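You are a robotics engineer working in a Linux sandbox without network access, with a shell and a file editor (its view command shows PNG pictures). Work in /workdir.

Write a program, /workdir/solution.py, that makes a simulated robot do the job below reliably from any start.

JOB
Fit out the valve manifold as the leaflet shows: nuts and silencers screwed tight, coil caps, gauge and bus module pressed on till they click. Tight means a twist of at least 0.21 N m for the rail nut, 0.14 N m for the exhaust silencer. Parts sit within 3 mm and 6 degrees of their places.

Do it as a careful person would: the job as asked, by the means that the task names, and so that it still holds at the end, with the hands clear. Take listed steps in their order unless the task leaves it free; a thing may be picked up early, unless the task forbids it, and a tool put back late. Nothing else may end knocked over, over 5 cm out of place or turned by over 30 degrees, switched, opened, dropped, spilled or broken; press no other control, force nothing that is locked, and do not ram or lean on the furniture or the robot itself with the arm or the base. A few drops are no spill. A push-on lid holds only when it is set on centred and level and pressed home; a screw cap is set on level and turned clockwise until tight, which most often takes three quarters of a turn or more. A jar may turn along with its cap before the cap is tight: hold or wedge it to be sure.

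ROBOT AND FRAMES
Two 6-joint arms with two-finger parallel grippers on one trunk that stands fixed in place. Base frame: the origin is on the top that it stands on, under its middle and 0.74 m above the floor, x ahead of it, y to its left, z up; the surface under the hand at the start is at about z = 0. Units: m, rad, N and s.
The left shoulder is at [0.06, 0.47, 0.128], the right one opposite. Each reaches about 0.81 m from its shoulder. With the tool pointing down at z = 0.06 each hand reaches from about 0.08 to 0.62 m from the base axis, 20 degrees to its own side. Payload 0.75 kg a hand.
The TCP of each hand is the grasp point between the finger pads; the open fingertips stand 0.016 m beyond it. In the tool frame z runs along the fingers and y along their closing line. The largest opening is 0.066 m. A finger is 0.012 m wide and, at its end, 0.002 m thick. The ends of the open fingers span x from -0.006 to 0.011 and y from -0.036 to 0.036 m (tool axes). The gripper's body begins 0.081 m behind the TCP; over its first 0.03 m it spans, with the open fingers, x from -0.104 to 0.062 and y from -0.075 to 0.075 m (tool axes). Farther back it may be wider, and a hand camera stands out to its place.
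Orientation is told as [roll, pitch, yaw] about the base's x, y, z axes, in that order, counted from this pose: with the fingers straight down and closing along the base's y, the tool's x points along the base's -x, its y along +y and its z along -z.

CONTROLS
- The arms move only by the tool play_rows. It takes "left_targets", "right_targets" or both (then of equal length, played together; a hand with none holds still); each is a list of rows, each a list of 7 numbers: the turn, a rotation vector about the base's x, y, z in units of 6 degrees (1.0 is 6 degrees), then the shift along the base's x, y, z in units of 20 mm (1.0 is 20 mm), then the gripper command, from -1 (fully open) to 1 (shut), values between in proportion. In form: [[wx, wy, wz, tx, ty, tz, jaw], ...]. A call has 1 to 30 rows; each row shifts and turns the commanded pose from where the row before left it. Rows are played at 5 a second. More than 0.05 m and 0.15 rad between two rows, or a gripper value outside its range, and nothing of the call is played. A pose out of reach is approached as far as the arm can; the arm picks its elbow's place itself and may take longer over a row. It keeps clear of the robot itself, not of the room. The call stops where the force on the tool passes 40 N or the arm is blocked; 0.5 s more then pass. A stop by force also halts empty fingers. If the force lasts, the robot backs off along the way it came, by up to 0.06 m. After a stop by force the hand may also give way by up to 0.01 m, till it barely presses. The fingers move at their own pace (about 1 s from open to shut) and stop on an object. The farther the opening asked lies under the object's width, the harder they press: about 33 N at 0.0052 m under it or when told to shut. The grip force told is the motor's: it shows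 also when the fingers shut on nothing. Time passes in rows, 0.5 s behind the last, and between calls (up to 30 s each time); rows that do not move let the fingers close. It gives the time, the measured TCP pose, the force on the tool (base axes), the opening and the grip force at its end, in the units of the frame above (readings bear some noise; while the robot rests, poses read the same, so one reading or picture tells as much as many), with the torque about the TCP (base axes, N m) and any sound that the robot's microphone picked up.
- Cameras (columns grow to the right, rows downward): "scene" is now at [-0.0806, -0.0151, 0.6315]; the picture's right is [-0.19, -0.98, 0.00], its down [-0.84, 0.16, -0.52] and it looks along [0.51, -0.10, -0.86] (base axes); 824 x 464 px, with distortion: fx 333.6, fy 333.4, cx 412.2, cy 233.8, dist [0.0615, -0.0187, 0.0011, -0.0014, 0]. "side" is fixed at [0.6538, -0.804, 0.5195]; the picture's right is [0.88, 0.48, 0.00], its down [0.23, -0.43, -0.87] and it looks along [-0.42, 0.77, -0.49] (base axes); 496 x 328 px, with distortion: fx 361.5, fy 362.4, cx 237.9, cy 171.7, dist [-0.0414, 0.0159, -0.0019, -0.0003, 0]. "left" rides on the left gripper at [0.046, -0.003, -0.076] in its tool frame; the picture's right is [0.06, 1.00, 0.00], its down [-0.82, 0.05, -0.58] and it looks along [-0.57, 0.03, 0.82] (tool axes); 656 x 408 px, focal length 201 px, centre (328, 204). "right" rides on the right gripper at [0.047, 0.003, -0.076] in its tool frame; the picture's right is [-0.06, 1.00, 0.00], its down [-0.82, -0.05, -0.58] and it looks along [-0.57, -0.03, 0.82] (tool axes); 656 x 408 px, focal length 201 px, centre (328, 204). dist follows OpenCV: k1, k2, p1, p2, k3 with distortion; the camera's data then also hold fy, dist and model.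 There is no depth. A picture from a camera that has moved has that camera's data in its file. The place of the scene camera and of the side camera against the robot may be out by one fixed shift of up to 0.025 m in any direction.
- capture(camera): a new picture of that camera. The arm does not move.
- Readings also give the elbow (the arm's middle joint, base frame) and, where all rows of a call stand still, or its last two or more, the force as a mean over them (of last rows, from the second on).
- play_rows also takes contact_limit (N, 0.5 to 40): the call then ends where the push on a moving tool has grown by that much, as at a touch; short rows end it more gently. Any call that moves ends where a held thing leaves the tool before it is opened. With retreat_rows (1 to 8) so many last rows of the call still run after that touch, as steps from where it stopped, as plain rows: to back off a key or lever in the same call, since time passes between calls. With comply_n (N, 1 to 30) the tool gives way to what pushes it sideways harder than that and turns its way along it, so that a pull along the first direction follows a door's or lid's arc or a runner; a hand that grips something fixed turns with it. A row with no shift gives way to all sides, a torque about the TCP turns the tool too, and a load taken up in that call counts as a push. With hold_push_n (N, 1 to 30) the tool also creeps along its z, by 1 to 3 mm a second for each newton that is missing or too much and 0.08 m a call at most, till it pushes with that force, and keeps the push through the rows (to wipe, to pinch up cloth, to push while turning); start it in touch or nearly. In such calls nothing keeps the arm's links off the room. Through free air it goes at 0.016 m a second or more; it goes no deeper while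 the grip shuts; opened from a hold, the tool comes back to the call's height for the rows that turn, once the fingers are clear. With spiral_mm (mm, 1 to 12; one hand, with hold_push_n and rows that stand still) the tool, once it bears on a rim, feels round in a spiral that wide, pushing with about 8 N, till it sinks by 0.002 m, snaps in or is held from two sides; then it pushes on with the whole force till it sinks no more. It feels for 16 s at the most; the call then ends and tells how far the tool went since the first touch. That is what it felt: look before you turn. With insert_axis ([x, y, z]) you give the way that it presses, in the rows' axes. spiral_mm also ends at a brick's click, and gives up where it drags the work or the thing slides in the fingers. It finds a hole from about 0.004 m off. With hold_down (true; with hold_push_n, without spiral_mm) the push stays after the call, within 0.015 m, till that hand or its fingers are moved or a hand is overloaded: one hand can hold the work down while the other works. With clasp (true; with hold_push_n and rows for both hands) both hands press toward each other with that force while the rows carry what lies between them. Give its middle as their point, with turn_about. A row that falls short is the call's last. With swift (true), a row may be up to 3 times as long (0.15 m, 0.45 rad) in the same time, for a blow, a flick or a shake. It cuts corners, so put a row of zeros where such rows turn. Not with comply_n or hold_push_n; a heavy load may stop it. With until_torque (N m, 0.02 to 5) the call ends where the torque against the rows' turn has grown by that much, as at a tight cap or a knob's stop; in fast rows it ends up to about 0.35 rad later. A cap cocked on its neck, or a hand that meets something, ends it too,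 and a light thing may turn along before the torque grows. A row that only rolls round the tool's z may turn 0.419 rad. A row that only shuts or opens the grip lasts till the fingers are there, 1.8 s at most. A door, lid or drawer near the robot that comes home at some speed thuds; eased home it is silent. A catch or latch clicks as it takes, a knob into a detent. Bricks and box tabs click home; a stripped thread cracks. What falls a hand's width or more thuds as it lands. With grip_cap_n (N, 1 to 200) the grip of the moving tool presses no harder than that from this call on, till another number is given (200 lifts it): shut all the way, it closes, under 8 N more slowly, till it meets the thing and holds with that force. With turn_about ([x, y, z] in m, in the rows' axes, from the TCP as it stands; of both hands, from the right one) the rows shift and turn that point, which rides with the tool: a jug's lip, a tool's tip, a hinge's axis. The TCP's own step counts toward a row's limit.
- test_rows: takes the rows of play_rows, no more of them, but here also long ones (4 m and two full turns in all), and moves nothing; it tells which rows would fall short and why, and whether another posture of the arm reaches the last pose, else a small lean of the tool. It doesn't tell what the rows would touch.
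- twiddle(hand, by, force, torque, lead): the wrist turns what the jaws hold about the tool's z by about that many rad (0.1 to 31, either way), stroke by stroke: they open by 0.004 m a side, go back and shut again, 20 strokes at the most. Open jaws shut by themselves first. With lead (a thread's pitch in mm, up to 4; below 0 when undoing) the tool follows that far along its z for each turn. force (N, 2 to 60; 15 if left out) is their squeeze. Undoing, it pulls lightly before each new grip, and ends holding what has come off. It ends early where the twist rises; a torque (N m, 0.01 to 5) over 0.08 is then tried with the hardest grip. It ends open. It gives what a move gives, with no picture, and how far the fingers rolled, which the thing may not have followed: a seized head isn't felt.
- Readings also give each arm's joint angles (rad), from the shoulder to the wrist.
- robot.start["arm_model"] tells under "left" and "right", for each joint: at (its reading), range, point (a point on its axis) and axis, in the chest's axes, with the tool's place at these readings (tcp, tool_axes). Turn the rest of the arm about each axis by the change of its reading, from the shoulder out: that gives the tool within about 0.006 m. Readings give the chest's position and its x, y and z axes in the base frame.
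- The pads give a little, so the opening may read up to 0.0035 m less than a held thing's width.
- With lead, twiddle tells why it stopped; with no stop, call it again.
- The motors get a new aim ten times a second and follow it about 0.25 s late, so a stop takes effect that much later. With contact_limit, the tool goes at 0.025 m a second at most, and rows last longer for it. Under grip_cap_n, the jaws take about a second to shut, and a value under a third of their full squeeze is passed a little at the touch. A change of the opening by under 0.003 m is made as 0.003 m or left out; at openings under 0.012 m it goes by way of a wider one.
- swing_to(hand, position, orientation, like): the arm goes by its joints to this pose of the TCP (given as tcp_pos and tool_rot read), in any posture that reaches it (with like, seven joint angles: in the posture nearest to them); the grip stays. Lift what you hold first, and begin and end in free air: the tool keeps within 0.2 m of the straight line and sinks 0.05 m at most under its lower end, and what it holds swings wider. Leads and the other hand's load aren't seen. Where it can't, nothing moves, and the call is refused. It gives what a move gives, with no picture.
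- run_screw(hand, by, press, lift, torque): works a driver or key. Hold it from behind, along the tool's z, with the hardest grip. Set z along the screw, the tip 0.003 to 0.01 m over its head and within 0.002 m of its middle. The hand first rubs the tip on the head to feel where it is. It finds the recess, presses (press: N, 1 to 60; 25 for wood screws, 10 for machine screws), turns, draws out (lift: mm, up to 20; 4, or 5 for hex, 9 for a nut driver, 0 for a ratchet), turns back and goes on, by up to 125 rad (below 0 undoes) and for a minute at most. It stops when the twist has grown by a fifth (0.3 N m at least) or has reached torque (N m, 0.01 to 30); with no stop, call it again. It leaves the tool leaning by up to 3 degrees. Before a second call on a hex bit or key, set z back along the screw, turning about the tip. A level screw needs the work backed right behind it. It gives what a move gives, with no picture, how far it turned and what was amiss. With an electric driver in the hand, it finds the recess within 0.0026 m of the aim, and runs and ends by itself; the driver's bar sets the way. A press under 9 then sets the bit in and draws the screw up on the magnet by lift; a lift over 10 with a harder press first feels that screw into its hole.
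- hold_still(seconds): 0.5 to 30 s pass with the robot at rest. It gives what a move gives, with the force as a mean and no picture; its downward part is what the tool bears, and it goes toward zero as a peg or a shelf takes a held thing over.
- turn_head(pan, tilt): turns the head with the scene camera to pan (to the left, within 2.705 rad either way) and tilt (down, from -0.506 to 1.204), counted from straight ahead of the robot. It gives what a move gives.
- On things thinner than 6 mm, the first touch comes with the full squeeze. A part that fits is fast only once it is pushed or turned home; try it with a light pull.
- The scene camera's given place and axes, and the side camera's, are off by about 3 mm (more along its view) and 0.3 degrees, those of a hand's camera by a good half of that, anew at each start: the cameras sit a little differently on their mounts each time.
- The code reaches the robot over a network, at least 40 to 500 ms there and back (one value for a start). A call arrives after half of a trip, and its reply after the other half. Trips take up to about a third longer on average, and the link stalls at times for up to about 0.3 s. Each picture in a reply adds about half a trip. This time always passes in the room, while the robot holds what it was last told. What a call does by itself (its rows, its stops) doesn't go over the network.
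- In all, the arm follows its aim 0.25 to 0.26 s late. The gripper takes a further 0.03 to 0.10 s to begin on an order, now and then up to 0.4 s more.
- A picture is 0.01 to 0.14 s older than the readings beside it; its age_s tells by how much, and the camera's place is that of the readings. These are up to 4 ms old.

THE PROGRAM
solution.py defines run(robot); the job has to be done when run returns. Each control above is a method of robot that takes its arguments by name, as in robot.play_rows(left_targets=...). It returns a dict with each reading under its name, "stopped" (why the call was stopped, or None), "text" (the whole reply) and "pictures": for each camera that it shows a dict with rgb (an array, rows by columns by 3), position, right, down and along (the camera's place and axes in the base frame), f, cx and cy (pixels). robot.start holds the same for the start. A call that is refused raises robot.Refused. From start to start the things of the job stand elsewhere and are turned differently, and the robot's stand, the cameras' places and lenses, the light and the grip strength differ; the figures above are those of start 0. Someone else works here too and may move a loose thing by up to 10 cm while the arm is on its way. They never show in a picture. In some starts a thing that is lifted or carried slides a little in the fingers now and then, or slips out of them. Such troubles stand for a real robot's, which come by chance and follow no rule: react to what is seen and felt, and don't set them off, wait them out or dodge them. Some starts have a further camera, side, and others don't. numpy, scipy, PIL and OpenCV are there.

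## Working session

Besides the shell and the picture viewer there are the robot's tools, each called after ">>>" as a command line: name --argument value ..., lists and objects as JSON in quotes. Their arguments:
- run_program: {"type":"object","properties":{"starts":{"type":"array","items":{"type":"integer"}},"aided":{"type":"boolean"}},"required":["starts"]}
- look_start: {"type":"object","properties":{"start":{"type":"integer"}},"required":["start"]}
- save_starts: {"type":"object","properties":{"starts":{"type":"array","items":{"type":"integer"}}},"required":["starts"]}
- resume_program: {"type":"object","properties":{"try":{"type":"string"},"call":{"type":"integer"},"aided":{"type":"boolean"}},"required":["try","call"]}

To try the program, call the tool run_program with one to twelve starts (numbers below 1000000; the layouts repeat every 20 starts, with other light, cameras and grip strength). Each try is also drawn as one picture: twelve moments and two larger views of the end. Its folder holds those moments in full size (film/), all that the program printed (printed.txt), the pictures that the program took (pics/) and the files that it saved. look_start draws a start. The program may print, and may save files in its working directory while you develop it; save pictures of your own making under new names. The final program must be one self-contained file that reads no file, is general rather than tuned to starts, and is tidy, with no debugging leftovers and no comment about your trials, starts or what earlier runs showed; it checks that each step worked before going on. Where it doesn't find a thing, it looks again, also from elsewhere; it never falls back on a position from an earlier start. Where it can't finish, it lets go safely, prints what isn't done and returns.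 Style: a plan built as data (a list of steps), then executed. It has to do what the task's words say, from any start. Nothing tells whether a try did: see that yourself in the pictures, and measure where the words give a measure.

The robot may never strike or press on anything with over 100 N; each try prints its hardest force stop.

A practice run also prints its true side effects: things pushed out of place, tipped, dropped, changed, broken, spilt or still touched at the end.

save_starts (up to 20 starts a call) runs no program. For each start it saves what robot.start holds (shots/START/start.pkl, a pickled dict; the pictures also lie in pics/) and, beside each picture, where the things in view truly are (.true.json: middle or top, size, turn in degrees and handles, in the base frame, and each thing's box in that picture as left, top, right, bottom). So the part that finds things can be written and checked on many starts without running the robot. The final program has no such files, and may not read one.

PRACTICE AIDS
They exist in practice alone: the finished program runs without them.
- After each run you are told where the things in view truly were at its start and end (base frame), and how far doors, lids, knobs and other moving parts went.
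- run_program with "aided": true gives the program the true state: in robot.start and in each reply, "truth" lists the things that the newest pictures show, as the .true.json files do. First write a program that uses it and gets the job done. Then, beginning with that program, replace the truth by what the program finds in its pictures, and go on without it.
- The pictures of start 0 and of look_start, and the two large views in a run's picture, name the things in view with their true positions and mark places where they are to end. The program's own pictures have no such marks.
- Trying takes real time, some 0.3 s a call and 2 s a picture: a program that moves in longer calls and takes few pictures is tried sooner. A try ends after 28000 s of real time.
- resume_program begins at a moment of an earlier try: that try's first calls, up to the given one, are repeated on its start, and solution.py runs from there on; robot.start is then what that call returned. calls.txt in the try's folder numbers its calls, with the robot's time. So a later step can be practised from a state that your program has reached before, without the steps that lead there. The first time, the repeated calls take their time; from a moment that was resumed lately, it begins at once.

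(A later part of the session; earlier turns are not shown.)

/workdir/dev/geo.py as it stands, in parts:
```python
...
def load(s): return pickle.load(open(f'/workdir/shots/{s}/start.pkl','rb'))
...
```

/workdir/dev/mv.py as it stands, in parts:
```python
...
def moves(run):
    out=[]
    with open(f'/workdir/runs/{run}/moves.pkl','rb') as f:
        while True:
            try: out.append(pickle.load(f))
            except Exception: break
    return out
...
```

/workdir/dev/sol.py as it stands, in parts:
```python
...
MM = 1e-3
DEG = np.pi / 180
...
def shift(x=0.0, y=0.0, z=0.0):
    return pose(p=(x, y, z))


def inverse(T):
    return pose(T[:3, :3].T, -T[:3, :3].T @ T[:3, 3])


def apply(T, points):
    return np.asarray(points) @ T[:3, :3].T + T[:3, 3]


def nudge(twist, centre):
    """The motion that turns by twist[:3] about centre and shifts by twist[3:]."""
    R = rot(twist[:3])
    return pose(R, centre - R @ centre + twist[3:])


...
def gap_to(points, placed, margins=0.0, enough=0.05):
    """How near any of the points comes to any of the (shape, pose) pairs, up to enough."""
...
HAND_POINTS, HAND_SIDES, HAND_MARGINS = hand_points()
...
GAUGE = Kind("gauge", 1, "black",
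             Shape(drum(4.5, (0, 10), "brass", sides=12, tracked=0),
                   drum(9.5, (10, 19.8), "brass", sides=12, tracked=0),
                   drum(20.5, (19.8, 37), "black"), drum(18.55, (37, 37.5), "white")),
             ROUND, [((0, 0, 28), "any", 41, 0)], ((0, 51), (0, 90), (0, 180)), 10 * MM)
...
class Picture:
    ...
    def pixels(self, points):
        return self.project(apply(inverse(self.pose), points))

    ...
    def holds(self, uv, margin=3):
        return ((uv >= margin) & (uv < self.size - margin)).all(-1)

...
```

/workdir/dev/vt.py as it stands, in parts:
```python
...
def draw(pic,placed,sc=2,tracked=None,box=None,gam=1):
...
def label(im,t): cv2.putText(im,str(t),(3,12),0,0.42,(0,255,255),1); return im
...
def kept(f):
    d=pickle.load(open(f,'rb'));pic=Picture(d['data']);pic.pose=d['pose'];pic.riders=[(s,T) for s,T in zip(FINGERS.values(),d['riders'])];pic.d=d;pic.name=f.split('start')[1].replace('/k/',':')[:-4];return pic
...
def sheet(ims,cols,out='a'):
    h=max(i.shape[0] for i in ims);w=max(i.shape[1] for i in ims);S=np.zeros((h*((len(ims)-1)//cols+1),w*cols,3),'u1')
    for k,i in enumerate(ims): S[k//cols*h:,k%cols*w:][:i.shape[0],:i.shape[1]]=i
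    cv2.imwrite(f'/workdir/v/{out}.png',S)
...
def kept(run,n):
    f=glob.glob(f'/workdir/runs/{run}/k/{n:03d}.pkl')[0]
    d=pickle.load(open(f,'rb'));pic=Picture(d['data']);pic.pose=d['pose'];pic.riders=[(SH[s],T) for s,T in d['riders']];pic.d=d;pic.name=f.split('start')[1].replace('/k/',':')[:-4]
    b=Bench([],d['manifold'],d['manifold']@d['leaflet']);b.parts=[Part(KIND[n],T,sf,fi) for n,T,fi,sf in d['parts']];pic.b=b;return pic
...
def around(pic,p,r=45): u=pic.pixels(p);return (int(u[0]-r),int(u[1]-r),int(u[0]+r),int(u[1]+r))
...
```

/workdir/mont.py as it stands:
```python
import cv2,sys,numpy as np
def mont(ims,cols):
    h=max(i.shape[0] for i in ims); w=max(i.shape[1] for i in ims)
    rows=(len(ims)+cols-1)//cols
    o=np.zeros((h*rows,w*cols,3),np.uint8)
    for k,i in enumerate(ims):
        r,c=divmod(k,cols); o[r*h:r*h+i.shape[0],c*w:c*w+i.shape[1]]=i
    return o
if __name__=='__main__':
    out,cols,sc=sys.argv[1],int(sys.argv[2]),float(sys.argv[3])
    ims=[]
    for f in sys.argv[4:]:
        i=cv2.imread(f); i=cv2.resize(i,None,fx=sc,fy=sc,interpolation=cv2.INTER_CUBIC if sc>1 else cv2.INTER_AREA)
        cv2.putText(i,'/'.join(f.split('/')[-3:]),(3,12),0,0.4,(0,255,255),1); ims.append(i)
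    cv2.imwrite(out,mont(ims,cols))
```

```bash
cd /workdir && cat src/b_solids.py src/d_vision.py; cat dev/trace.py
```

```text
# -------------------------------------------------------------------------------------- solids

# How each colour mostly looks and how it looks in other light, each as a mean and a spread in
# (red over green, blue over green, brightness). These are logarithms against the colour of the
# table; the first two level off for strong colours.
PALETTE = {
    "table": ((0.0, -0.02, -0.18), (0.035, 0.05, 0.3), (0.04, -0.16, -0.95), (0.04, 0.11, 0.33)),
    "metal": ((-0.06, 0.12, -0.25), (0.04, 0.05, 0.45), (-0.04, 0.08, -1.1), (0.16, 0.13, 0.4)),
    "white": ((-0.04, 0.06, -0.35), (0.05, 0.065, 0.45), (-0.03, -0.01, -1.1), (0.13, 0.14, 0.3)),
    "slate": ((-0.04, 0.1, -0.8), (0.045, 0.08, 0.38), (0.02, -0.08, -1.65), (0.08, 0.18, 0.4)),
    "black": ((-0.03, 0.0, -1.8), (0.13, 0.2, 0.42), (0.0, 0.05, -1.15), (0.06, 0.1, 0.3)),
    "red": ((0.56, 0.0, -1.0), (0.12, 0.12, 0.5), (0.38, -0.05, -0.8), (0.12, 0.14, 0.45)),
    "maroon": ((0.45, 0.02, -2.0), (0.2, 0.1, 0.35), (0.0, 0.13, -0.8), (0.08, 0.06, 0.5)),
    "blue": ((-0.33, 0.39, -0.95), (0.14, 0.09, 0.45), (-0.15, 0.35, -0.5), (0.08, 0.08, 0.35)),
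    "green": ((-0.46, -0.26, -1.1), (0.13, 0.13, 0.5), (-0.4, -0.28, -1.9), (0.13, 0.15, 0.35)),
    "brass": ((0.11, -0.54, -0.7), (0.045, 0.11, 0.42), (0.09, -0.35, -0.5), (0.05, 0.11, 0.4)),
    "yellow": ((0.065, -0.58, -0.45), (0.045, 0.11, 0.42), (0.06, -0.35, -0.6), (0.05, 0.12, 0.5)),
}
COLOUR = {name: index for index, name in enumerate(PALETTE)}
MAX_FACES = 26


class Solid:
    """The convex hull of some corners (given in mm), with points spread along its edges.

    tracked tells how much its edges count in a picture, from not at all to fully.
    """

    def __init__(self, corners, colour, spacing=1.6, tracked=1.0):
        self.corners = np.array(corners, float) * MM
        self.colour = COLOUR[colour]
        self.middle = (self.corners.min(0) + self.corners.max(0)) / 2
        self.radius = norm(self.corners - self.middle, axis=1).max()
        hull = ConvexHull(self.corners)
        _, first, face = np.unique(hull.equations.round(5) + 0.0, axis=0, return_index=True,
                                   return_inverse=True)
        face = face.ravel()
        self.planes = hull.equations[first]
        self.edges = np.zeros((0, 4, 3))
        for a, neighbours in enumerate(hull.neighbors if tracked else []):
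            for opposite, b in enumerate(neighbours):
                if face[a] < face[b]:
                    start, end = self.corners[np.delete(hull.simplices[a], opposite)]
                    self.add_edge(start, end, self.planes[[face[a], face[b]], :3], spacing * MM)
        self.edges[:, 1] *= tracked

    def add_edge(self, start, end, normals, spacing):
        """Each row of edges holds a point, the stretch it stands for and both faces' normals."""
        length = norm(end - start)
        if length > 0.75 * MM:
            count = max(1, round(length / spacing))
            step = (end - start) / count
            rows = [[start + (k + 0.5) * step, step, *normals] for k in range(count)]
            self.edges = np.concatenate([self.edges, rows])


def block(x, y, z, colour, cut=0.0, **options):
    """A box over the ranges x, y and z; cut takes off its upright corners."""
    outline = {(a + da * dx, b + db * dy) for a, da in zip(x, (cut, -cut))
               for b, db in zip(y, (cut, -cut)) for dx, dy in ((1, 0), (0, 1))}
    return Solid([(*xy, h) for xy in sorted(outline) for h in z], colour, **options)


def drum(radius, z, colour, at=(0, 0), sides=24, top=None, **options):
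    """An upright cylinder or cone; with six sides, radius is half the width across the flats."""
    angles = (np.arange(sides) + 0.5) * 2 * np.pi / sides
    stretch = np.cos(np.pi / sides) ** (-1 if sides == 6 else -2 / 3)
    ring = np.c_[np.cos(angles), np.sin(angles)] * stretch
    rings = zip((radius, top or radius), z)
    return Solid([(*(at + r * xy), h) for r, h in rings for xy in ring], colour, **options)


def both(half, middle=0.0):
    return middle - half, middle + half


class Shape:
    """A rigid thing made of solids, packed into arrays."""

    def __init__(self, *solids):
        self.solids = solids
        self.planes = np.array([np.resize(s.planes, (MAX_FACES, 4)) for s in solids])
        self.middles = np.array([s.middle for s in solids])
        self.radii = np.array([s.radius for s in solids])
        self.colours = np.array([s.colour for s in solids])
        self.corners = np.concatenate([s.corners for s in solids])
        self.edges = np.concatenate([s.edges for s in solids])
        self.sharp = np.einsum("ij,ij->i", self.edges[:, 2], self.edges[:, 3]) < 0.3
        self.low, self.high = self.corners.min(0), self.corners.max(0)
        self.middle = (self.low + self.high) / 2
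        self.radius = norm(self.corners - self.middle, axis=1).max()

    def edges_facing(self, eye):
        """Indices of the outline and the creases that face an eye in the shape's frame."""
        view = eye - self.edges[:, 0]
        a, b = (np.einsum("ij,ij->i", view, self.edges[:, k]) > 0 for k in (2, 3))
        return np.flatnonzero((a != b) | (a & self.sharp))

    def distance(self, points):
        """A lower bound on how far each point, in the shape's frame, lies outside it."""
        heights = self.planes[:, :, :3] @ points.T + self.planes[:, :, 3:]
        return heights.max(1).min(0)


def gap_to(points, placed, margins=0.0, enough=0.05):
    """How near any of the points comes to any of the (shape, pose) pairs, up to enough."""
    gap, margins = enough, np.broadcast_to(margins, len(points))
    for shape, T in placed:
        local = (points - T[:3, 3]) @ T[:3, :3]
        outside = np.maximum(shape.low - local, local - shape.high).max(1)
        near = outside - margins < gap
        if near.any():
            gap = min(gap, (shape.distance(local[near]) - margins[near]).min())
    return gap


def cast(placed, eye, rays):
    """Where unit rays from eye first meet one of the (shape, pose) pairs.

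    Gives each ray's range, colour, face normal and index into placed (-1 for none).
    """
    normals, gaps, middles = [], [], []
    for shape, T in placed:
        normals.append(shape.planes[:, :, :3] @ T[:3, :3].T)
        gaps.append(shape.planes[:, :, 3] + normals[-1] @ (eye - T[:3, 3]))
        middles.append(apply(T, shape.middles) - eye)
    normals, gaps, middles = (np.concatenate(a).astype("f4") for a in (normals, gaps, middles))
    radii = np.concatenate([shape.radii for shape, _ in placed])
    colours = np.concatenate([shape.colours for shape, _ in placed])
    owners = np.concatenate([[k] * len(shape.radii) for k, (shape, _) in enumerate(placed)])
    rays = rays.astype("f4")
    tangent = (middles ** 2).sum(1) - radii ** 2
    ray, solid = np.nonzero(rays @ middles.T > np.where(tangent > 0, np.abs(tangent) ** 0.5, -9))
    slope = (normals[solid] @ rays[ray, :, None])[:, :, 0]
    reach = -gaps[solid] / np.where(slope == 0, 1e-12, slope)
    entries = np.where(slope < 0, reach, -np.inf)
    face = entries.argmax(1)
    entry = entries[np.arange(len(face)), face]
    hits = np.flatnonzero((entry > 0) & (entry < np.where(slope >= 0, reach, np.inf).min(1)))
    hits = hits[np.argsort(-entry[hits])]
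    ranges, normal = np.full(len(rays), np.inf), np.tile(UP, (len(rays), 1))
    colour, owner = np.full(len(rays), COLOUR["table"]), np.full(len(rays), -1)
    ranges[ray[hits]] = entry[hits]
    normal[ray[hits]] = normals[solid[hits], face[hits]]
    colour[ray[hits]] = colours[solid[hits]]
    owner[ray[hits]] = owners[solid[hits]]
    return ranges, colour, normal, owner


# ------------------------------------------------------------------------------------ pictures

def sample(image, uv):
    """The image's values at the places uv, an array of any shape that ends in (column, row)."""
    flat = np.nan_to_num(uv.reshape(-1, 2)).clip(-9, 9999).astype("f4")
    grid = np.resize(flat, (len(flat) // 256 + 1, 256, 2))
    values = cv2.remap(image, grid, None, cv2.INTER_LINEAR, borderMode=cv2.BORDER_REPLICATE)
    values = values.reshape(-1, *image.shape[2:])[:len(flat)]
    return values.reshape(*uv.shape[:-1], *image.shape[2:])


def camera_pose(data):
    axes = np.array([data["right"], data["down"], data["along"]]).T
    return pose(rot(rotvec(axes)), data["position"])


BLOOM = 0.35


class Picture:
    """One picture with its camera. A hand's camera also knows its fingers, which hide things.

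    bloom is by how many pixels white spreads into black.
    """

    LOOKS = np.array(list(PALETTE.values()), "f4").reshape(-1, 2, 2, 3).transpose(1, 2, 3, 0)

    def __init__(self, data, camera=None, riders=(), placed=(), bloom=BLOOM):
        self.bloom = bloom
        self.rgb = np.asarray(data["rgb"], "f4")
        self.size = np.array(self.rgb.shape[1::-1])
        self.focal = np.array([data["f"], data.get("fy", data["f"])])
        self.centre = np.array([data["cx"], data["cy"]]) - 0.5
        self.dist = np.array(data.get("dist", np.zeros(5)), float)
        self.pose = camera_pose(data) if camera is None else camera
        self.data = data  # DEV
        self.riders = list(riders)
        self.table = self.table_colour(placed)  # DEV
        self.smooth = cv2.GaussianBlur(self.rgb / self.table_colour(placed), (0, 0), 0.6)
        red, green, blue = cv2.split(np.log(self.smooth + 0.08))
        red, blue = red - green, blue - green
        damping = 1 / np.sqrt(1 + 2 * (red * red + blue * blue))
        self.tones = cv2.merge([red * damping, blue * damping, np.log(self.smooth.mean(2) + 0.08)])

    def table_colour(self, placed):
        """The colour of the bare table where it is well lit."""
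        uv = np.mgrid[2:self.size[0]:6, 2:self.size[1]:6].reshape(2, -1).T
        pixels = sample(cv2.blur(self.rgb, (5, 5)), uv) + 1
        pale = (pixels.max(1) < 2.2 * pixels.min(1)) & (pixels[:, 1] > 60)
        near = pale & (np.abs(self.on_level(uv, 0)[:, :2] - [0.3, 0]) < [0.32, 0.54]).all(1)
        bare = near & ~self.cover(placed, margin=12)[uv[:, 1], uv[:, 0]]
        pixels = pixels[next((mask for mask in (bare, near, pale) if mask.sum() > 80), ...)]
        return np.median(pixels[pixels[:, 1] >= np.median(pixels[:, 1])], axis=0)

    def project(self, points):
        """Pixels of points in the camera's frame."""
        xy = points[..., :2] / np.maximum(points[..., 2:], 1e-3)
        if self.dist.any():
            k1, k2, p1, p2, k3 = self.dist
            r2 = np.minimum((xy ** 2).sum(-1, keepdims=True), 3.5)
            radial = 1 + r2 * (k1 + r2 * (k2 + r2 * k3)) + 2 * (xy @ [[p2], [p1]])
            xy = xy * radial + r2 * [p2, p1]
        return xy * self.focal + self.centre

    def pixels(self, points):
        return self.project(apply(inverse(self.pose), points))

    def rays(self, uv):
        """Unit rays, in the camera's frame, through pixels."""
        xy = (np.reshape(uv, (-1, 2)) - self.centre) / self.focal
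        if self.dist.any() and len(xy):
            xy = cv2.undistortPoints(xy[:, None], np.eye(3), self.dist)[:, 0]
        return unit(np.c_[xy, np.ones(len(xy))])

    def on_level(self, uv, height):
        """The points at a height that the pixels show."""
        rays, eye = self.rays(uv) @ self.pose[:3, :3].T, self.pose[:3, 3]
        return eye + rays * ((height - eye[2]) / np.minimum(rays[:, 2:], -1e-3))

    def holds(self, uv, margin=3):
        return ((uv >= margin) & (uv < self.size - margin)).all(-1)

    def unlikeness(self, tones, colour):
        """How far tones, given as three arrays, are from the nearer of a colour's two looks."""
        usual, other = (sum(np.square((t - m[colour]) / s[colour]) for t, m, s in zip(tones, *look))
                        for look in self.LOOKS)
        return np.minimum(usual, other + 2)

    def likeness(self, tones, colour):
        """How well tones go with a colour, from 0 to 1."""
        return 1 / (1 + (self.unlikeness(np.moveaxis(tones, -1, 0), colour) / 12) ** 2)

    @cached_property
    def shares(self):
        """For each colour a map of how likely each pixel is to show it."""
        tones = cv2.split(self.tones)
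        maps = np.array([1 / np.square(np.square(1 + self.unlikeness(tones, colour) / 8))
                         for colour in COLOUR.values()])
        return np.minimum(1.3 * maps / np.maximum(maps.max(0), 0.025), 1).astype("f2")

    def cover(self, placed, colours=PALETTE, margin=2):
        """A mask of the pixels taken by those solids of the placed shapes that have the colours."""
        mask = np.zeros(self.size[::-1], "u1")
        wanted = [COLOUR[name] for name in colours]
        for shape, T in self.in_view(placed):
            for solid in shape.solids:
                corners = apply(T, solid.corners)
                if solid.colour in wanted and corners[:, 2].max() > 0.02:
                    uv = np.rint(self.project(corners)).clip(-30000, 30000).astype("i4")
                    cv2.fillConvexPoly(mask, cv2.convexHull(uv), 1)
        return cv2.dilate(mask, np.ones((2 * margin + 1,) * 2, "u1")) > 0

    def behind_or_before(self, shape, T, placed, slack=0.03):
        """Those placed shapes that may overlap a shape in the picture."""
        def cone(shape, T, slack=0.0):
            ray = apply(T, shape.middle) - self.pose[:3, 3]
            sine = (shape.radius + slack) / norm(ray)
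            return unit(ray), np.arcsin(sine) if sine < 1 else np.pi

        axis, width = cone(shape, T, slack)
        return [other for other in placed for ray, spread in [cone(*other)]
                if np.arccos(np.clip(axis @ ray, -1, 1)) < width + spread]

    def in_view(self, placed):
        """The (shape, pose) pairs in the camera's frame, followed by what rides with it."""
        to_camera = inverse(self.pose)
        return [(shape, to_camera @ T) for shape, T in placed] + self.riders


@dataclass
class Outline:
    """The visible edge points of some placed shapes.

    sides holds the colours due on either side of each, beyond tells which side is off the
    shape, and scale is the number of pixels to a millimetre.
    """
    owner: np.ndarray
    local: np.ndarray
    uv: np.ndarray
    normal: np.ndarray
    weight: np.ndarray
    sides: np.ndarray
    beyond: np.ndarray
    scale: np.ndarray


def outline(picture, placed, tracked, gap=1.3, most=2000):
    """The outline of those placed shapes whose indices are in tracked."""
    placed = picture.in_view(placed)
    owner, local, points, ends = [], [], [], []
    for k in tracked:
        shape, T = placed[k]
        edges = shape.edges[shape.edges_facing(inverse(T)[:3, 3])]
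        owner.append(np.full(len(edges), k))
        local.append(edges[:, 0])
        points.append(apply(T, edges[:, 0]))
        ends.append(apply(T, edges[:, 0] + edges[:, 1]))
    owner, local, points, ends = map(np.concatenate, (owner, local, points, ends))
    uv = picture.project(points)
    along = picture.project(ends) - uv
    keep = np.flatnonzero(picture.holds(uv) & (points[:, 2] > 0.02))
    keep = keep[::len(keep) // most + 1]
    owner, local, points, uv, along = (a[keep] for a in (owner, local, points, uv, along))
    normal = unit(along[:, ::-1] * [1, -1])
    probes = np.concatenate([uv, uv - gap * normal, uv + gap * normal])
    ranges, colour, face, hit = (a.reshape(3, len(uv), *a.shape[1:])
                                 for a in cast(placed, np.zeros(3), picture.rays(probes)))
    keep = ranges[0] > norm(points, axis=1) - 0.7 * MM
    keep &= (hit[1] == owner) | (hit[2] == owner)
    alike = colour[1] == colour[2]
    keep &= ~alike | (((face[1] * face[2]).sum(1) < 0.5) & (colour[1] != COLOUR["black"]))
    weight = np.minimum(norm(along, axis=1) / 3, 1.2) * np.where(alike, 0.4, 1.0)
    columns = (owner, local, uv, normal, weight, colour[1:].T, (hit[1:] != owner).T,
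               picture.focal[0] * MM / points[:, 2])
    return Outline(*(column[keep] for column in columns))


def edge_candidates(picture, line, span, count=3):
    """The best edges across each outline point: their offsets, merits and steps in brightness."""
    steps = np.arange(-span - 3, span + 3.01, 0.5)
    places = line.uv[:, None] + steps[:, None] * line.normal[:, None]
    aside = line.normal[:, None, ::-1] * [0.9, -0.9]
    profile = sum(sample(picture.smooth, places + k * aside) for k in (-1, 0, 1)) / 3
    change = profile[:, 3:] + profile[:, 2:-1] - profile[:, 1:-2] - profile[:, :-3]
    strength = norm(change, axis=2)
    tones = sample(picture.tones, places)
    likeness = [picture.likeness(tones, line.sides[:, k, None]) for k in (0, 1)]
    before, after = (np.maximum(likeness[k], 0.35 * line.beyond[:, k, None] * (1 - likeness[1 - k]))
                     for k in (0, 1))
    left, middle, right = strength[:, 3:-5], strength[:, 4:-4], strength[:, 5:-3]
    agreement = (np.maximum(before[:, :-11], before[:, 2:-9])
                 * np.maximum(after[:, 9:-2], after[:, 11:]))
    shade = profile.mean(2) + 0.03
    merit = middle ** 2 / (middle ** 2 + (0.045 + 0.1 * shade[:, 5:-6]) ** 2) * agreement
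    merit *= (middle > left) & (middle >= right)
    vertex = 0.25 * (right - left) / np.maximum(2 * middle - left - right, 1e-6)
    offsets = steps[5:-6] + 0.25 + vertex.clip(-0.25, 0.25)
    contrast = (shade[:, 10:-1] - shade[:, 1:-10]) / (shade[:, 10:-1] + shade[:, 1:-10])
    best = np.argsort(-merit, axis=1)[:, :count]
    return [np.take_along_axis(a, best, 1) for a in (offsets, merit, contrast)]


def leeway(degrees, millimetres):
    """A freedom to turn about and shift along x, y and z by so much."""
    spreads = np.r_[np.broadcast_to(degrees, 3) * DEG, np.broadcast_to(millimetres, 3) * MM]
    return np.diag(spreads)[:, spreads > 0]


@dataclass
class Sighting:
    """A shape to match to a picture.

    freedom is a 6 x n matrix whose columns are the twists, about the shape's middle, by which
    its pose is in doubt; None means that it stands still in the room. A carried shape moves
    with the camera. support and extent come out of the match: the share of its outline that was
    found, and how much outline was due.
    """
    shape: Shape
    pose: np.ndarray
    freedom: np.ndarray = None
    carried: bool = False
    trust: float = 1.0
    support: float = 0.0
    extent: float = 0.0
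    doubt: np.ndarray = None


def match(picture, sightings, camera_freedom=None, pivot=None, spans=(7, 3, 2)):
    """Moves the camera and the sightings so that their outlines fall on the picture's edges.

    The camera's freedom is about pivot. Gives the covariance that is left of its twist.
    """
    camera_freedom = np.zeros((6, 0)) if camera_freedom is None else camera_freedom
    pivot = picture.pose[:3, 3].copy() if pivot is None else pivot
    freedoms = [camera_freedom] + [np.zeros((6, 0)) if s.freedom is None else s.freedom
                                   for s in sightings]
    stops = np.cumsum([0] + [f.shape[1] for f in freedoms])
    slots = [slice(a, b) for a, b in zip(stops, stops[1:])]
    camera, starts = picture.pose.copy(), [s.pose.copy() for s in sightings]
    middles = [apply(s.pose, s.shape.middle) for s in sightings]
    tracked = [k for k, s in enumerate(sightings) if s.trust > 0]
    trust = np.array([s.trust for s in sightings])
    bloom, bloom_freedom = picture.bloom, 0.2 * (camera_freedom.size > 0)
    state = np.zeros(stops[-1] + 1)
    information = np.eye(len(state))

    def place():
        motion = nudge(camera_freedom @ state[slots[0]], pivot)
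        picture.pose, picture.bloom = motion @ camera, bloom + bloom_freedom * state[-1]
        for s, start, middle, freedom, slot in zip(sightings, starts, middles, freedoms[1:],
                                                   slots[1:]):
            s.pose = nudge(freedom @ state[slot], middle) @ start if freedom.size else start
            if s.carried:
                s.pose = motion @ s.pose

    def linearise(line):
        """How far each point now lies along its search line, and the slopes of that."""
        points = np.zeros_like(line.local)
        for k in tracked:
            points[line.owner == k] = apply(sightings[k].pose, line.local[line.owner == k])
        seen = apply(inverse(picture.pose), points)
        across = line.normal * picture.focal / seen[:, 2:]
        pull = np.c_[across, -(across * seen[:, :2]).sum(1) / seen[:, 2]] @ picture.pose[:3, :3].T
        slopes = np.zeros((len(points), len(state)))
        for k in tracked:
            rows = line.owner == k
            movers = [(1, middles[k], k + 1)] + [(-1, pivot, 0)] * (not sightings[k].carried)
            for sign, centre, index in movers:
                if freedoms[index].size:
                    lever = np.c_[np.cross(points[rows] - centre, pull[rows]), pull[rows]]
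                    slopes[rows, slots[index]] = sign * lever @ freedoms[index]
        return ((picture.project(seen) - line.uv) * line.normal).sum(1), slopes

    for span in spans:
        line = outline(picture, [(s.shape, s.pose) for s in sightings], tracked)
        if len(line.uv) < 3:
            found = np.zeros(len(line.uv))
            break
        offsets, merit, contrast = edge_candidates(picture, line, span)
        slack = np.hypot(1.0, 0.45 * line.scale)[:, None]
        for width in np.geomspace(span / 2, 0.55, 6 if span > 3 else 3):
            moved, slopes = linearise(line)
            gaps = offsets - moved[:, None] + picture.bloom * contrast
            shares = merit * np.exp(-0.5 * (gaps / width) ** 2)
            found = np.minimum(2.5 * (merit * (np.abs(gaps) < slack)).max(1), 1)
            total = shares.sum(1) + 1e-9
            slopes[:, -1] = -bloom_freedom * (shares * contrast).sum(1) / total
            weight = line.weight * trust[line.owner] * total / (total + 0.15) / width ** 2
            information = slopes.T @ (slopes * weight[:, None]) + np.eye(len(state))
            wanted = (shares * gaps).sum(1) / total
            state += np.linalg.solve(information, slopes.T @ (weight * wanted) - state)
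            place()
    covariance = np.linalg.inv(information)
    doubts = [f @ covariance[slot, slot] @ f.T for f, slot in zip(freedoms, slots)]
    for k in tracked:
        weight = line.weight * (line.owner == k) * (line.sides[:, 0] != line.sides[:, 1])
        sightings[k].extent = weight.sum()
        sightings[k].support = weight @ found / max(weight.sum(), 1e-9)
        sightings[k].doubt = doubts[k + 1]
    return doubts[0]


def best_turn(picture, placed, turns, gap):
    """Which of some turns of the camera best lays the first shape's colours on the picture.

    Looks gap pixels to either side of the outline. Gives the score, from 0 to 1, and the turn.
    """
    line = outline(picture, placed, [0], gap, most=260)
    keep = line.sides[:, 0] != line.sides[:, 1]
    if keep.sum() < 8:
        return 0.0, np.eye(3)
    score = line.weight[keep] / line.weight[keep].sum()
    for side, sign in enumerate((-1, 1)):
        rays = picture.rays(line.uv[keep] + sign * gap * line.normal[keep])
        uv = picture.project(rays.astype("f4") @ turns)
        column, row = np.rint(uv).clip(0, picture.size - 1).astype(int).transpose(2, 0, 1)
        share, other = (picture.shares[line.sides[keep, k], row, column] for k in (side, 1 - side))
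        share = np.maximum(share, 0.7 * line.beyond[keep, side] * (1 - other))
        score = score * np.where(picture.holds(uv), share, 0.5)
    score = score.sum(1)
    return score.max(), turns[score.argmax()].astype(float)


def turns_about(ray, step, count, rolls=(0,)):
    """A grid of turns that swing a ray aside by up to count steps, and roll about it."""
    axes = rot_between(UP, unit(ray)) * step
    steps = range(-count, count + 1)
    return np.array([rot(axes @ v) for v in itertools.product(steps, steps, rolls)], "f4")


def turn_to_fit(picture, placed, reach):
    """Turns a camera that may be far off, by up to reach, till the first shape roughly fits."""
    ray = apply(inverse(picture.pose), placed[0][1][:3, 3])
    for step, gap in ((reach / 7, 3.5), (reach / 20, 2.0)):
        _, turn = best_turn(picture, placed, turns_about(ray, step, 7, range(-4, 5, 2)), gap)
        picture.pose = picture.pose @ pose(rot(rotvec(turn)))


def scan(picture, shape, poses, others, reach, step):
    """Slides each of some poses, level, by up to reach; gives (score, pose) pairs, best first."""
    results, turns, aimed = [], None, None
    for T in poses:
        middle = apply(T, shape.middle)
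        ray = apply(inverse(picture.pose), middle)
        if aimed is None or norm(ray - aimed) > 0.02:
            turns, aimed = turns_about(ray, step / norm(ray), round(reach / step)), ray
        gap = max(1.3, 0.8 * step * picture.focal[0] / norm(ray))
        score, turn = best_turn(picture, [(shape, T)] + others, turns, gap)
        found = picture.on_level(picture.project(ray @ turn), middle[2])[0]
        results.append((score, shift(*(found - middle)) @ T))
    return sorted(results, key=lambda result: -result[0])
import pickle,time,os,traceback
np.set_printoptions(precision=1,suppress=True,linewidth=200)
_LOG=open('log.txt','w'); _N=[0]; _T={}
def log(*a): print(*a,file=_LOG,flush=True)
_STD=('_tcp_pos','_tool_rot','_contact_force','_ft_torque','_opening','_finger_force','_joint angles','_elbow','chest','head pan','clock','joints allow','_mean force','stops so far')
_BIN=open('moves.pkl','wb')
def trace(arm):
    r=arm.reply; extra=[l for l in r['text'].splitlines() if not any(k in l.split(':')[0] for k in _STD)]
    opts=dict(_T['call']);rows=opts.pop(arm.name+'_targets',[])
    pickle.dump(dict(arm=arm.name,rows=rows,opts=opts,reply={k:v for k,v in r.items() if k not in('truth','pictures')},aim=arm.aim,drag=arm.drag.copy(),reading=arm.reading,load=arm.load and arm.load.kind.name,by=[f.name for f in traceback.extract_stack()[-7:-3]]),_BIN);_BIN.flush()
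    log('%.1f'%r['clock'],arm.name[0],'n%d'%len(rows),*[f'{k}={v}' for k,v in opts.items()],arm.tool[:3,3]*1e3,'F',arm.force.round(),'Mz %.2f'%r[arm.name+'_ft_torque'][2],'op %.1f/%.0f'%(arm.opening*1e3,r[arm.name+'_finger_force']),*extra)
def keep(pic,bench,arm):
    _N[0]+=1; os.makedirs('k',exist_ok=True)
    names={id(k.shape):k.name for k in KINDS}|{id(s):'L%d'%i for i,s in enumerate(LINKS)}|{id(s):'F%d'%i for i,s in FINGERS.items()}
    d=dict(data=pic.data,pose=pic.pose,riders=[(names[id(s)],T) for s,T in pic.riders],manifold=bench.manifold,leaflet=bench.leaflet,parts=[(p.kind.name,p.pose,p.fitted,p.seen_from) for p in bench.lying()],truth=_T.get('truth'))
    if arm: d|=dict(tool=arm.tool,opening=arm.opening,load=arm.load and arm.load.kind.name,hold=arm.hold,arm=arm.name)
    pickle.dump(d,open('k/%03d.pkl'%_N[0],'wb')); log('  pic',_N[0],'cpu %.0f'%time.process_time()); return _N[0]
class Spy:
    def __init__(s,r): s.r=r
    def __getattr__(s,k): return getattr(s.r,k)
    def play_rows(s,**k): _T['call']=k; return s.r.play_rows(**k)
    def swing_to(s,**k):
        _T['call']={}
        try: return s.r.swing_to(**k)
        except s.r.Refused as e: log('REFUSED',e); raise
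    def capture(s,**k):
        o=s.r.capture(**k); _T['truth']=o.get('truth'); ('heard' in o['text']) and log('CAPTURE',o['text']); return o
def truth_near(name,p):
    c=[t for t in _T.get('truth') or [] if t['name']==name]
    if not c: return None
    t=min(c,key=lambda t:norm(np.array(t['centre'])-p)); return t['centre'],t['yaw'],t['tilt'],t.get('foot_top_z')
def off(T,G):
    tw=twist_between(G,T); return 'r%s t%s'%(G[:3,:3].T@tw[:3]/DEG,G[:3,:3].T@tw[3:]/MM)
```

```bash
cd /workdir && cat dev/show.py | head -40; cat dev/vt.py | head -80; cat dev/st.sh; cat dev/ed.py
```

```text
from vt import *
# show.py scale cols run:n[:x0,y0,x1,y1] ...
sc=float(sys.argv[1]);ims=[]
for a in sys.argv[3:]:
    a=a.split(':');raw=a[0].startswith('-');a[0]=a[0].lstrip('-')
    r=a[0] if '_' in a[0] else sorted(glob.glob(f'/workdir/runs/*_start{a[0]}'))[-1].split('/')[-1]
    for n in a[1].split(','):
        pic=kept(r,int(n));pl=pic.b.placed()
        if pic.d.get('load'): pic.riders=pic.riders[:2];pl.append((SH[pic.d['load']],pic.d['tool']@pic.d['hold']))
        ims.append(label(draw(pic,[] if raw else pl,sc,box=eval(a[2]) if len(a)>2 else None),pic.name))
sheet(ims,int(sys.argv[2]))
import sys; sys.path[:0]=['/workdir','/workdir/dev']
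import pickle,json,time
from sol import *
import sol,kin
from mont import mont
np.set_printoptions(precision=2,suppress=True,linewidth=200)
def draw(pic,placed,sc=2,tracked=None,box=None,gam=1):
    im=pic.rgb[:,:,::-1]
    if gam!=1: im=255*(im/255)**gam
    x0,y0,x1,y1=box or (0,0,*pic.size)
    im=cv2.warpAffine(im.astype('u1'),np.array([[sc,0,(0.5-x0)*sc-.5],[0,sc,(0.5-y0)*sc-.5]],float),(int((x1-x0)*sc),int((y1-y0)*sc)),flags=cv2.INTER_CUBIC)
    if placed:
        line=outline(pic,placed,tracked if tracked is not None else range(len(placed)))
        for u in line.uv: cv2.circle(im,tuple(int(v) for v in (((u-[x0,y0]+.5)*sc-.5)*16).round()),12,(255,0,255),-1,cv2.LINE_AA,4)
    return im
def label(im,t): cv2.putText(im,str(t),(3,12),0,0.42,(0,255,255),1); return im
def free(r,t): return np.diag(np.r_[np.broadcast_to(r,3)*DEG,np.broadcast_to(t,3)*MM])
def oldpic(e):
    pic=Picture(e[5]); h=e[1]; tool=kin.tcp(e[4],h); pic.tool=tool; pic.mount=inverse(tool)@pic.pose
    pic.riders=fingers(inverse(pic.mount),e[4][h+'_opening']); return pic
import glob
def kept(f):
    d=pickle.load(open(f,'rb'));pic=Picture(d['data']);pic.pose=d['pose'];pic.riders=[(s,T) for s,T in zip(FINGERS.values(),d['riders'])];pic.d=d;pic.name=f.split('start')[1].replace('/k/',':')[:-4];return pic
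def tags(pat): return [(f,pickle.load(open(f,'rb'))['tag']) for f in sorted(glob.glob(f'/workdir/runs/{pat}/k/*.pkl'))]
def sheet(ims,cols,out='a'):
    h=max(i.shape[0] for i in ims);w=max(i.shape[1] for i in ims);S=np.zeros((h*((len(ims)-1)//cols+1),w*cols,3),'u1')
    for k,i in enumerate(ims): S[k//cols*h:,k%cols*w:][:i.shape[0],:i.shape[1]]=i
    cv2.imwrite(f'/workdir/v/{out}.png',S)
def tri(obs):
    A=0;b=0
    for pic,uv in obs:
        d=pic.pose[:3,:3]@pic.rays(np.array(uv,float))[0];P=np.eye(3)-np.outer(d,d);A=A+P;b=b+P@pic.pose[:3,3]
    p=np.linalg.solve(A,b);return p,[round(norm(pic.pixels(p)-uv),1) for pic,uv in obs]
KIND={k.name:k for k in KINDS}
def tpose(t): return pose(rot_z(t['yaw']*DEG),np.array(t['centre'])*[1,1,0])
SH={k.name:k.shape for k in KINDS}|{'L%d'%i:s for i,s in enumerate(LINKS)}|{'F%d'%i:s for i,s in FINGERS.items()}
def kept(run,n):
    f=glob.glob(f'/workdir/runs/{run}/k/{n:03d}.pkl')[0]
    d=pickle.load(open(f,'rb'));pic=Picture(d['data']);pic.pose=d['pose'];pic.riders=[(SH[s],T) for s,T in d['riders']];pic.d=d;pic.name=f.split('start')[1].replace('/k/',':')[:-4]
    b=Bench([],d['manifold'],d['manifold']@d['leaflet']);b.parts=[Part(KIND[n],T,sf,fi) for n,T,fi,sf in d['parts']];pic.b=b;return pic
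sol.log=print;sol.keep=lambda *a:0
def kept(run,n=None):
    f=run if n is None else glob.glob(f'/workdir/runs/{run}/k/{n:03d}.pkl')[0]
    d=pickle.load(open(f,'rb'))
    b=Bench([],d['manifold'],d['manifold']@d['leaflet']);b.parts=[Part(KIND[n],T,sf,fi) for n,T,fi,sf in d['parts']]
    pic=Picture(d['data'],d['pose'],[(SH[s],T) for s,T in d['riders']],b.placed());pic.d=d;pic.name=f.split('start')[1].replace('/k/',':')[:-4];pic.b=b;return pic
sol.off=lambda *a:'';sol.truth_near=lambda *a:''
def scat(x,y,c=None,s=None,t='',W=320,H=200,yr=None):
    x=np.asarray(x,float);y=np.asarray(y,float);im=np.full((H,W,3),255,'u1');y0,y1=yr or (y.min()-1e-9,y.max());x0,x1=x.min()-1e-9,x.max()
    Y=lambda v:int(H-8-(v-y0)/(y1-y0)*(H-24));st=10**np.floor(np.log10((y1-y0)/2.5))
    if (y1-y0)/st>10: st*=5
    for v in np.arange(np.ceil(y0/st)*st,y1,st): cv2.line(im,(0,Y(v)),(W,Y(v)),(120,)*3 if abs(v)<1e-9 else (220,)*3);cv2.putText(im,'%g'%round(v,6),(0,Y(v)),0,.33,0)
    for i in range(len(x)): cv2.circle(im,(int(24+(x[i]-x0)/(x1-x0)*(W-30)),Y(y[i])),int(s[i]) if s is not None else 2,(0,0,0) if c is None else (0,0,220) if c[i]>.5 else (220,0,0) if c[i]<-.5 else (0,170,0),-1)
    cv2.putText(im,t+' x %.3g..%.3g'%(x0,x1),(30,11),0,.4,0);return im
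def rn(s): return s if '_' in s else sorted(glob.glob(f'/workdir/runs/*_start{s}'))[-1].split('/')[-1]
def kp(s): a,b=s.split(':');return kept(rn(a),int(b))
PAL=np.array([(200,220,230),(170,160,150),(255,255,255),(90,90,90),(0,0,0),(0,0,255),(0,0,110),(255,0,0),(0,200,0),(0,130,200),(0,255,255)],'u1')
def around(pic,p,r=45): u=pic.pixels(p);return (int(u[0]-r),int(u[1]-r),int(u[0]+r),int(u[1]+r))
def classes(pic,box,sc):
    s=pic.shares.astype('f4');im=PAL[s.argmax(0)];im[s.max(0)<.5]=(255,0,255)
    q=type('P',(),{})();q.rgb=im[:,:,::-1];q.size=pic.size;return draw(q,[],sc,box=box)
def true_manifold(run):
    d=pickle.load(open(sorted(glob.glob(f'/workdir/runs/{run}/k/*.pkl'))[-1],'rb'));M=d['manifold']
    return pose(rot_z(-90*DEG),[round((M[0,3]-.339)/.05)*.05+.339,round(M[1,3]/.05)*.05,0])
#!/bin/bash
# st.sh START 'step pattern' nth(first) count [include-regex] : show parts of a step's log
d=$(ls -d /workdir/runs/*_start$1 | tail -1)
awk -v p="$2" -v a=$3 -v n=$4 '/=====/{on=0; if(index($0,p)){c++; on=(c>=a&&c<a+n)}} on' $d/log.txt | grep -E "${5:-.}" | sed -E 's/ +/ /g; s/\[ /[/g; s/ cpu [0-9]+//; s/stops so far.*//' | cut -c1-${6:-130}
import glob
def path(f): return glob.glob(f'/workdir/src/{f}_*.py')[0] if len(f)==1 else f
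def sub(f,a,b,n=1):
    f=path(f); s=open(f).read(); assert s.count(a)>=1,(f,a); assert n==0 or s.count(a)==1,('many',a); open(f,'w').write(s.replace(a,b))
def cut(f,a,b,new):
    f=path(f); s=open(f).read(); i=s.index(a); j=s.index(b,i+1) if b else len(s); open(f,'w').write(s[:i]+new+s[j:])
```

```bash
cd /workdir && grep -n "gauge" runs/021_start37/log.txt | cut -c1-170 | head -40
```

```text
68:  found gauge 0.94 [ 134.7 -356.3   -0.5] lean 0
1322:===== press on gauge (the gauge port)
1323:  choose right cost 2.2 the gauge port [ 133.7 -355.9   -0.7] slant 30
1330:  check gauge 0.33 d=0.15 [  97.3 -404.7    3.9] moved [-36.4 -48.8   4.6] lean 56
1331:  found gauge 0.98 [ 177.6 -335.2   38.7] lean 178
1332:TROUBLE the gauge is not where it was
1333:===== press on gauge (the gauge port)
1338:  check gauge 0.98 d=0.14 [ 178.1 -335.    39.2] moved [0.5 0.2 0.5] lean 179
1371:  locate gauge 0.69 r[ 2.7 -5.2 -0.3] t[ 0.1  1.4 -0.1] None
1372:  choose right cost 3.8 the gauge port [ 480.5 -419.5   18.6] slant 49
1378:  check gauge 0.95 d=0.13 [ 476.8 -420.    20.9] moved [-3.8 -0.5  2.3] lean 91
1408:  lowered gauge False r[ 0.3 -0.4 -0.1] t[1.4 0.4 8.1] None
1438:  lowered gauge False r[ 0.4 -0.1 -0.2] t[ 0.3 -0.1  7.4] None
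1443:  lowered gauge True r[ 0.1 -0.4  0.1] t[-0.2 -0.4  0.8] None
1452:  confirm the gauge port True r[  0.   0. 150.] t[0. 0. 0.]
```

```bash
cd /workdir/dev && export OMP_NUM_THREADS=1 && grep -n "pic " ../runs/021_start37/log.txt | awk -F: '$1>60 && $1<75 || $1>1322 && $1<1385' | cut -c1-40; cat ../start0/pics/000_scene.json | head -c 300; ls ../runs/021_start37 ../runs/021_start37/film | head -40; sed -n 1322,1385p ../runs/021_start37/log.txt | cut -c1-150
```

```text
74:  pic 12 cpu 13
1329:  pic 143 cpu 41
1337:  pic 144 cpu 50
1353:  pic 145 cpu 50
1356:  pic 146 cpu 50
1359:  pic 147 cpu 50
1370:  pic 148 cpu 50
1377:  pic 149 cpu 50
{"position": [-0.0806, -0.0151, 0.6315], "right": [-0.1874, -0.9823, 0.0], "down": [-0.8408, 0.1604, -0.5171], "along": [0.5079, -0.0969, -0.8559], "f": 333.6, "cx": 412.2, "cy": 233.8, "fy": 333.4, "dist": [0.0615, -0.0187, 0.0011, -0.0014, 0], "model": "radial", "age_s": 0.033}../runs/021_start37:
calls.txt
film
film.png
k
log.txt
moves.pkl
pics
printed.txt
solution.py

../runs/021_start37/film:
00_0s.png
01_47s.png
02_99s.png
03_141s.png
04_221s.png
05_345s.png
06_528s.png
07_686s.png
08_845s.png
09_990s.png
10_1218s.png
11_1427s.png
===== press on gauge (the gauge port)
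  choose right cost 2.2 the gauge port [ 133.7 -355.9   -0.7] slant 30
1123.3 l n13 [360.3 446.3 250.2] F [13. -1.  4.] Mz 0.05 op 64.2/0
1124.1 l n0 [359.7 447.  250.3] F [ 0. -0. -4.] Mz 0.02 op 64.2/0
1127.0 r n11 [ 136.6 -354.1  101. ] F [1. 1. 5.] Mz -0.04 op 30.4/0
1128.0 r n0 [ 136.6 -353.5   74.9] F [2. 0. 6.] Mz 0.03 op 30.4/0
1129.3 r n1 [ 136.2 -353.6   73.7] F [1. 0. 4.] Mz 0.02 op 59.3/0
  pic 143 cpu 41
  check gauge 0.33 d=0.15 [  97.3 -404.7    3.9] moved [-36.4 -48.8   4.6] lean 56
  found gauge 0.98 [ 177.6 -335.2   38.7] lean 178
TROUBLE the gauge is not where it was
===== press on gauge (the gauge port)
  choose right cost 9.0 the table [ 177.6 -335.2   38.7] slant 28
1140.5 r n7 [ 184.  -333.3  100.1] F [0. 3. 6.] Mz 0.03 op 59.3/0
1141.5 r n0 [ 183.8 -333.1   74.9] F [2. 0. 6.] Mz 0.05 op 59.3/0
  pic 144 cpu 50
  check gauge 0.98 d=0.14 [ 178.1 -335.    39.2] moved [0.5 0.2 0.5] lean 179
  check coil cap 0.88 d=0.17 [ 184.8 -405.8   -1.1] moved [ 0.4 -0.5 -0.3] lean 0
  check coil cap 0.96 d=0.19 [ 287.4 -354.2   -1.8] moved [ 1.2  1.  -0.5] lean 0
  check coil cap 0.92 d=0.20 [ 121.  -211.1   -1.5] moved [-0.9  1.3 -0.7] lean 0
1143.2 r n2 [ 183.8 -332.5   56.9] F [2. 1. 6.] Mz -0.04 op 59.3/0
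1144.1 r n0 [ 183.9 -332.5   47.3] F [2. 0. 7.] Mz -0.04 op 59.3/0
1145.2 r n2 [ 182.1 -332.6   29.7] F [1. 2. 7.] Mz 0.02 op 59.3/0
1146.1 r n0 [ 182.6 -332.4   21.5] F [1. 2. 6.] Mz 0.09 op 59.3/0
1147.0 r n0 [ 183.  -332.8   21.2] F [-0.  1. -2.] Mz -0.04 op 59.3/0
1147.8 r n0 [ 183.6 -333.    21. ] F [ 2.  1. -6.] Mz -0.01 op 59.3/0
  pick miss [-0.2 -0.8 -0.7] cost 5.2
1149.4 r n1 [ 183.6 -332.7   21.2] F [3. 2. 0.] Mz 0.00 op 40.7/31
1155.8 r n28 [ 466.9 -407.7   64.5] F [ 4. -1.  5.] Mz 0.06 op 40.7/31
1156.7 r n0 [ 466.5 -407.8   41.9] F [ 4. -1.  4.] Mz 0.08 op 40.7/31
  load sup 0.96>0.96 ext 67 change [-0.1 -0.3 -0. ] [0.1 0.1 0.8]
  pic 145 cpu 50
1157.8 r n0 [ 467.1 -407.8   36.3] F [-18.   2.   4.] Mz 0.07 op 40.7/31
  load sup 0.97>0.97 ext 67 change [-0.  -0.1  0. ] [-0.  -0.   0.1]
  pic 146 cpu 50
1159.0 r n0 [ 467.6 -407.6   30.6] F [-19.   2.   3.] Mz 0.08 op 40.7/31
  load sup 0.96>0.96 ext 67 change [-0.   0.2  0. ] [-0.1 -0.  -0. ]
  pic 147 cpu 50
1160.2 r n0 [ 467.6 -407.4   29.2] F [-14.   1.   4.] Mz 0.12 op 40.7/31
  hover r[ 0.  -0.1  0.1] t[ 0.1 -3.6  0.2] slant 60
1161.3 r n2 [ 468.  -407.1   25.9] F [-8.  1.  8.] Mz -0.11 op 40.7/31
   down r[-0.1 -0.1 -0.2] t[ 0.6 -0.4  0.1] to -1.0
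1162.3 r n2 [ 468.  -407.1   25.9] F [-7.  2.  9.] Mz -0.06 op 40.7/31
   down r[ 0.1  0.  -0.3] t[ 0.6 -0.3  0.1] to -2.0
1163.2 r n0 [ 468. -407.   26.] F [ 6. -1. -1.] Mz -0.11 op 40.7/31
1164.3 r n1 [ 467.9 -407.    26.1] F [ 6. -1. -1.] Mz -0.03 op 50.5/0
1165.6 r n3 [ 466.9 -406.8   45.8] F [-1.  0. -8.] Mz -0.09 op 50.5/0
1166.5 r n0 [ 467.7 -406.5   71.3] F [-2.  1. -7.] Mz -0.10 op 50.5/0
  pic 148 cpu 50
  locate gauge 0.69 r[ 2.7 -5.2 -0.3] t[ 0.1  1.4 -0.1] None
  choose right cost 3.8 the gauge port [ 480.5 -419.5   18.6] slant 49
1173.8 r n30 [ 445.  -435.9  119.4] F [15.  5. -2.] Mz -0.23 op 50.5/0
1175.9 r n7 [ 455.4 -397.9   98.3] F [1. 1. 5.] Mz -0.26 op 50.5/0
1176.8 r n0 [ 454.6 -397.9   74.7] F [2. 0. 4.] Mz -0.27 op 50.5/0
1177.9 r n1 [ 454.  -397.2   72.9] F [2. 3. 5.] Mz -0.29 op 58.5/0
  pic 149 cpu 50
  check gauge 0.95 d=0.13 [ 476.8 -420.    20.9] moved [-3.8 -0.5  2.3] lean 91
1179.1 r n1 [ 450.9 -395.6   64.1] F [2. 1. 6.] Mz -0.23 op 58.5/0
1180.1 r n0 [ 446.9 -393.3   55.2] F [2. 1. 6.] Mz -0.24 op 58.5/0
1181.2 r n2 [ 446.5 -393.4   37.4] F [2. 1. 5.] Mz -0.24 op 58.5/0
1182.0 r n0 [ 446.4 -393.5   29.4] F [2. 2. 6.] Mz -0.23 op 58.5/0
  pick miss [-0.6 -0.1 -1.1] cost 3.9
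1183.8 r n1 [ 446.5 -393.2   28.3] F [ 0. -1.  4.] Mz 0.07 op 41.0/31
1188.6 r n20 [328.  -30.6  99.6] F [3. 2. 6.] Mz 0.14 op 41.0/30
```

```bash
cd /workdir/dev && export OMP_NUM_THREADS=1 && cat > t46.py <<'E'
from vt import *
ims=[]
fs=sorted(glob.glob('/workdir/runs/021_start37/k/*.pkl'))
for f in fs[:144]:
    d=pickle.load(open(f,'rb'))
    P=inverse(d['pose']);p=apply(P,[.15,-.35,.02])
    if p[2]<.03: continue
    pic=kept(f);u=pic.pixels(np.array([.15,-.35,.02]))
    if pic.holds(u,15):
        r=max(12,int(pic.focal[0]*.07/p[2]))
        ims.append(label(cv2.resize(draw(pic,[],1,box=around(pic,np.array([.15,-.35,.02]),r)),(110,110)),pic.name))
print(len(ims));sheet(ims[::max(1,len(ims)//48)],10)
E
python t46.py
```

```text
71
```

View /workdir/v/a.png

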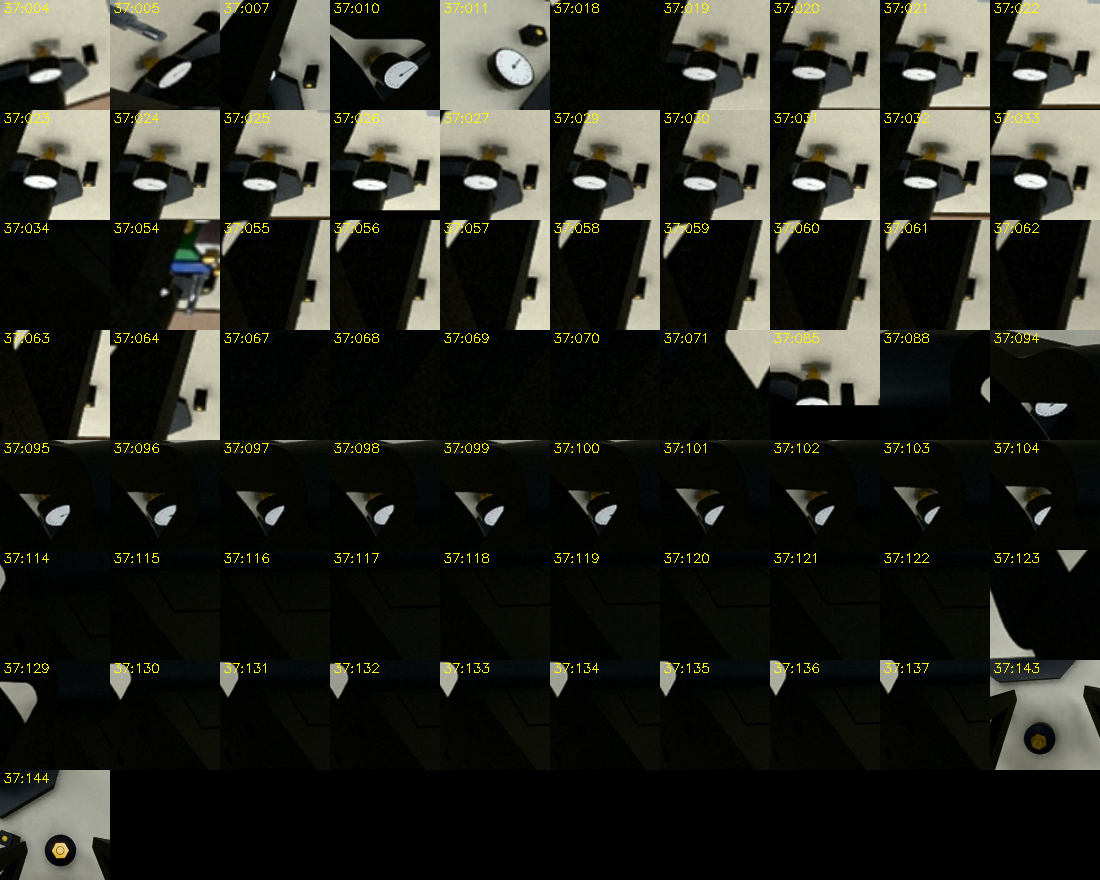

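```bash
cd /workdir/dev && export OMP_NUM_THREADS=1 && cat > t47.py <<'E'
from vt import *
f=open('/workdir/runs/021_start37/moves.pkl','rb');M=[]
while 1:
    try: M.append(pickle.load(f))
    except EOFError: break
G=[(GAUGE.shape,shift(.1337,-.3559,0))]
prev={}
for m in M:
    a=m['arm'];T=prev.get(a,m['reading']);prev[a]=m['reading']
    if m['reply']['clock']>1130: break
    g=1
    for r in m['rows']+[None]:
        T=nudge(np.array(r[:6])*np.repeat([6*DEG,.02],3),T[:3,3])@T if r else m['reading']
        g=min(g,gap_to(apply(T,HAND_POINTS+HAND_SIDES*m['reply'][a+'_opening']),G,enough=.08))
    if g<.06: print('%.1f'%m['reply']['clock'],a,'%.0f'%(g/MM),m['by'],m['reading'][:3,3])
ims=[cv2.imread(f) for f in sorted(glob.glob('/workdir/runs/021_start37/film/*'))[8:11]]
print(ims[0].shape);sheet(ims,2)
E
python t47.py
```

```text
1127.0 right 40 ['approach', 'travel', 'follow', 'play'] [ 0.14 -0.35  0.1 ]
1128.0 right 23 ['pick', 'approach', 'travel', 'follow'] [ 0.14 -0.35  0.08]
1129.3 right 21 ['pick', 'approach', 'set_jaw', 'play'] [ 0.14 -0.35  0.08]
(400, 640, 3)
```

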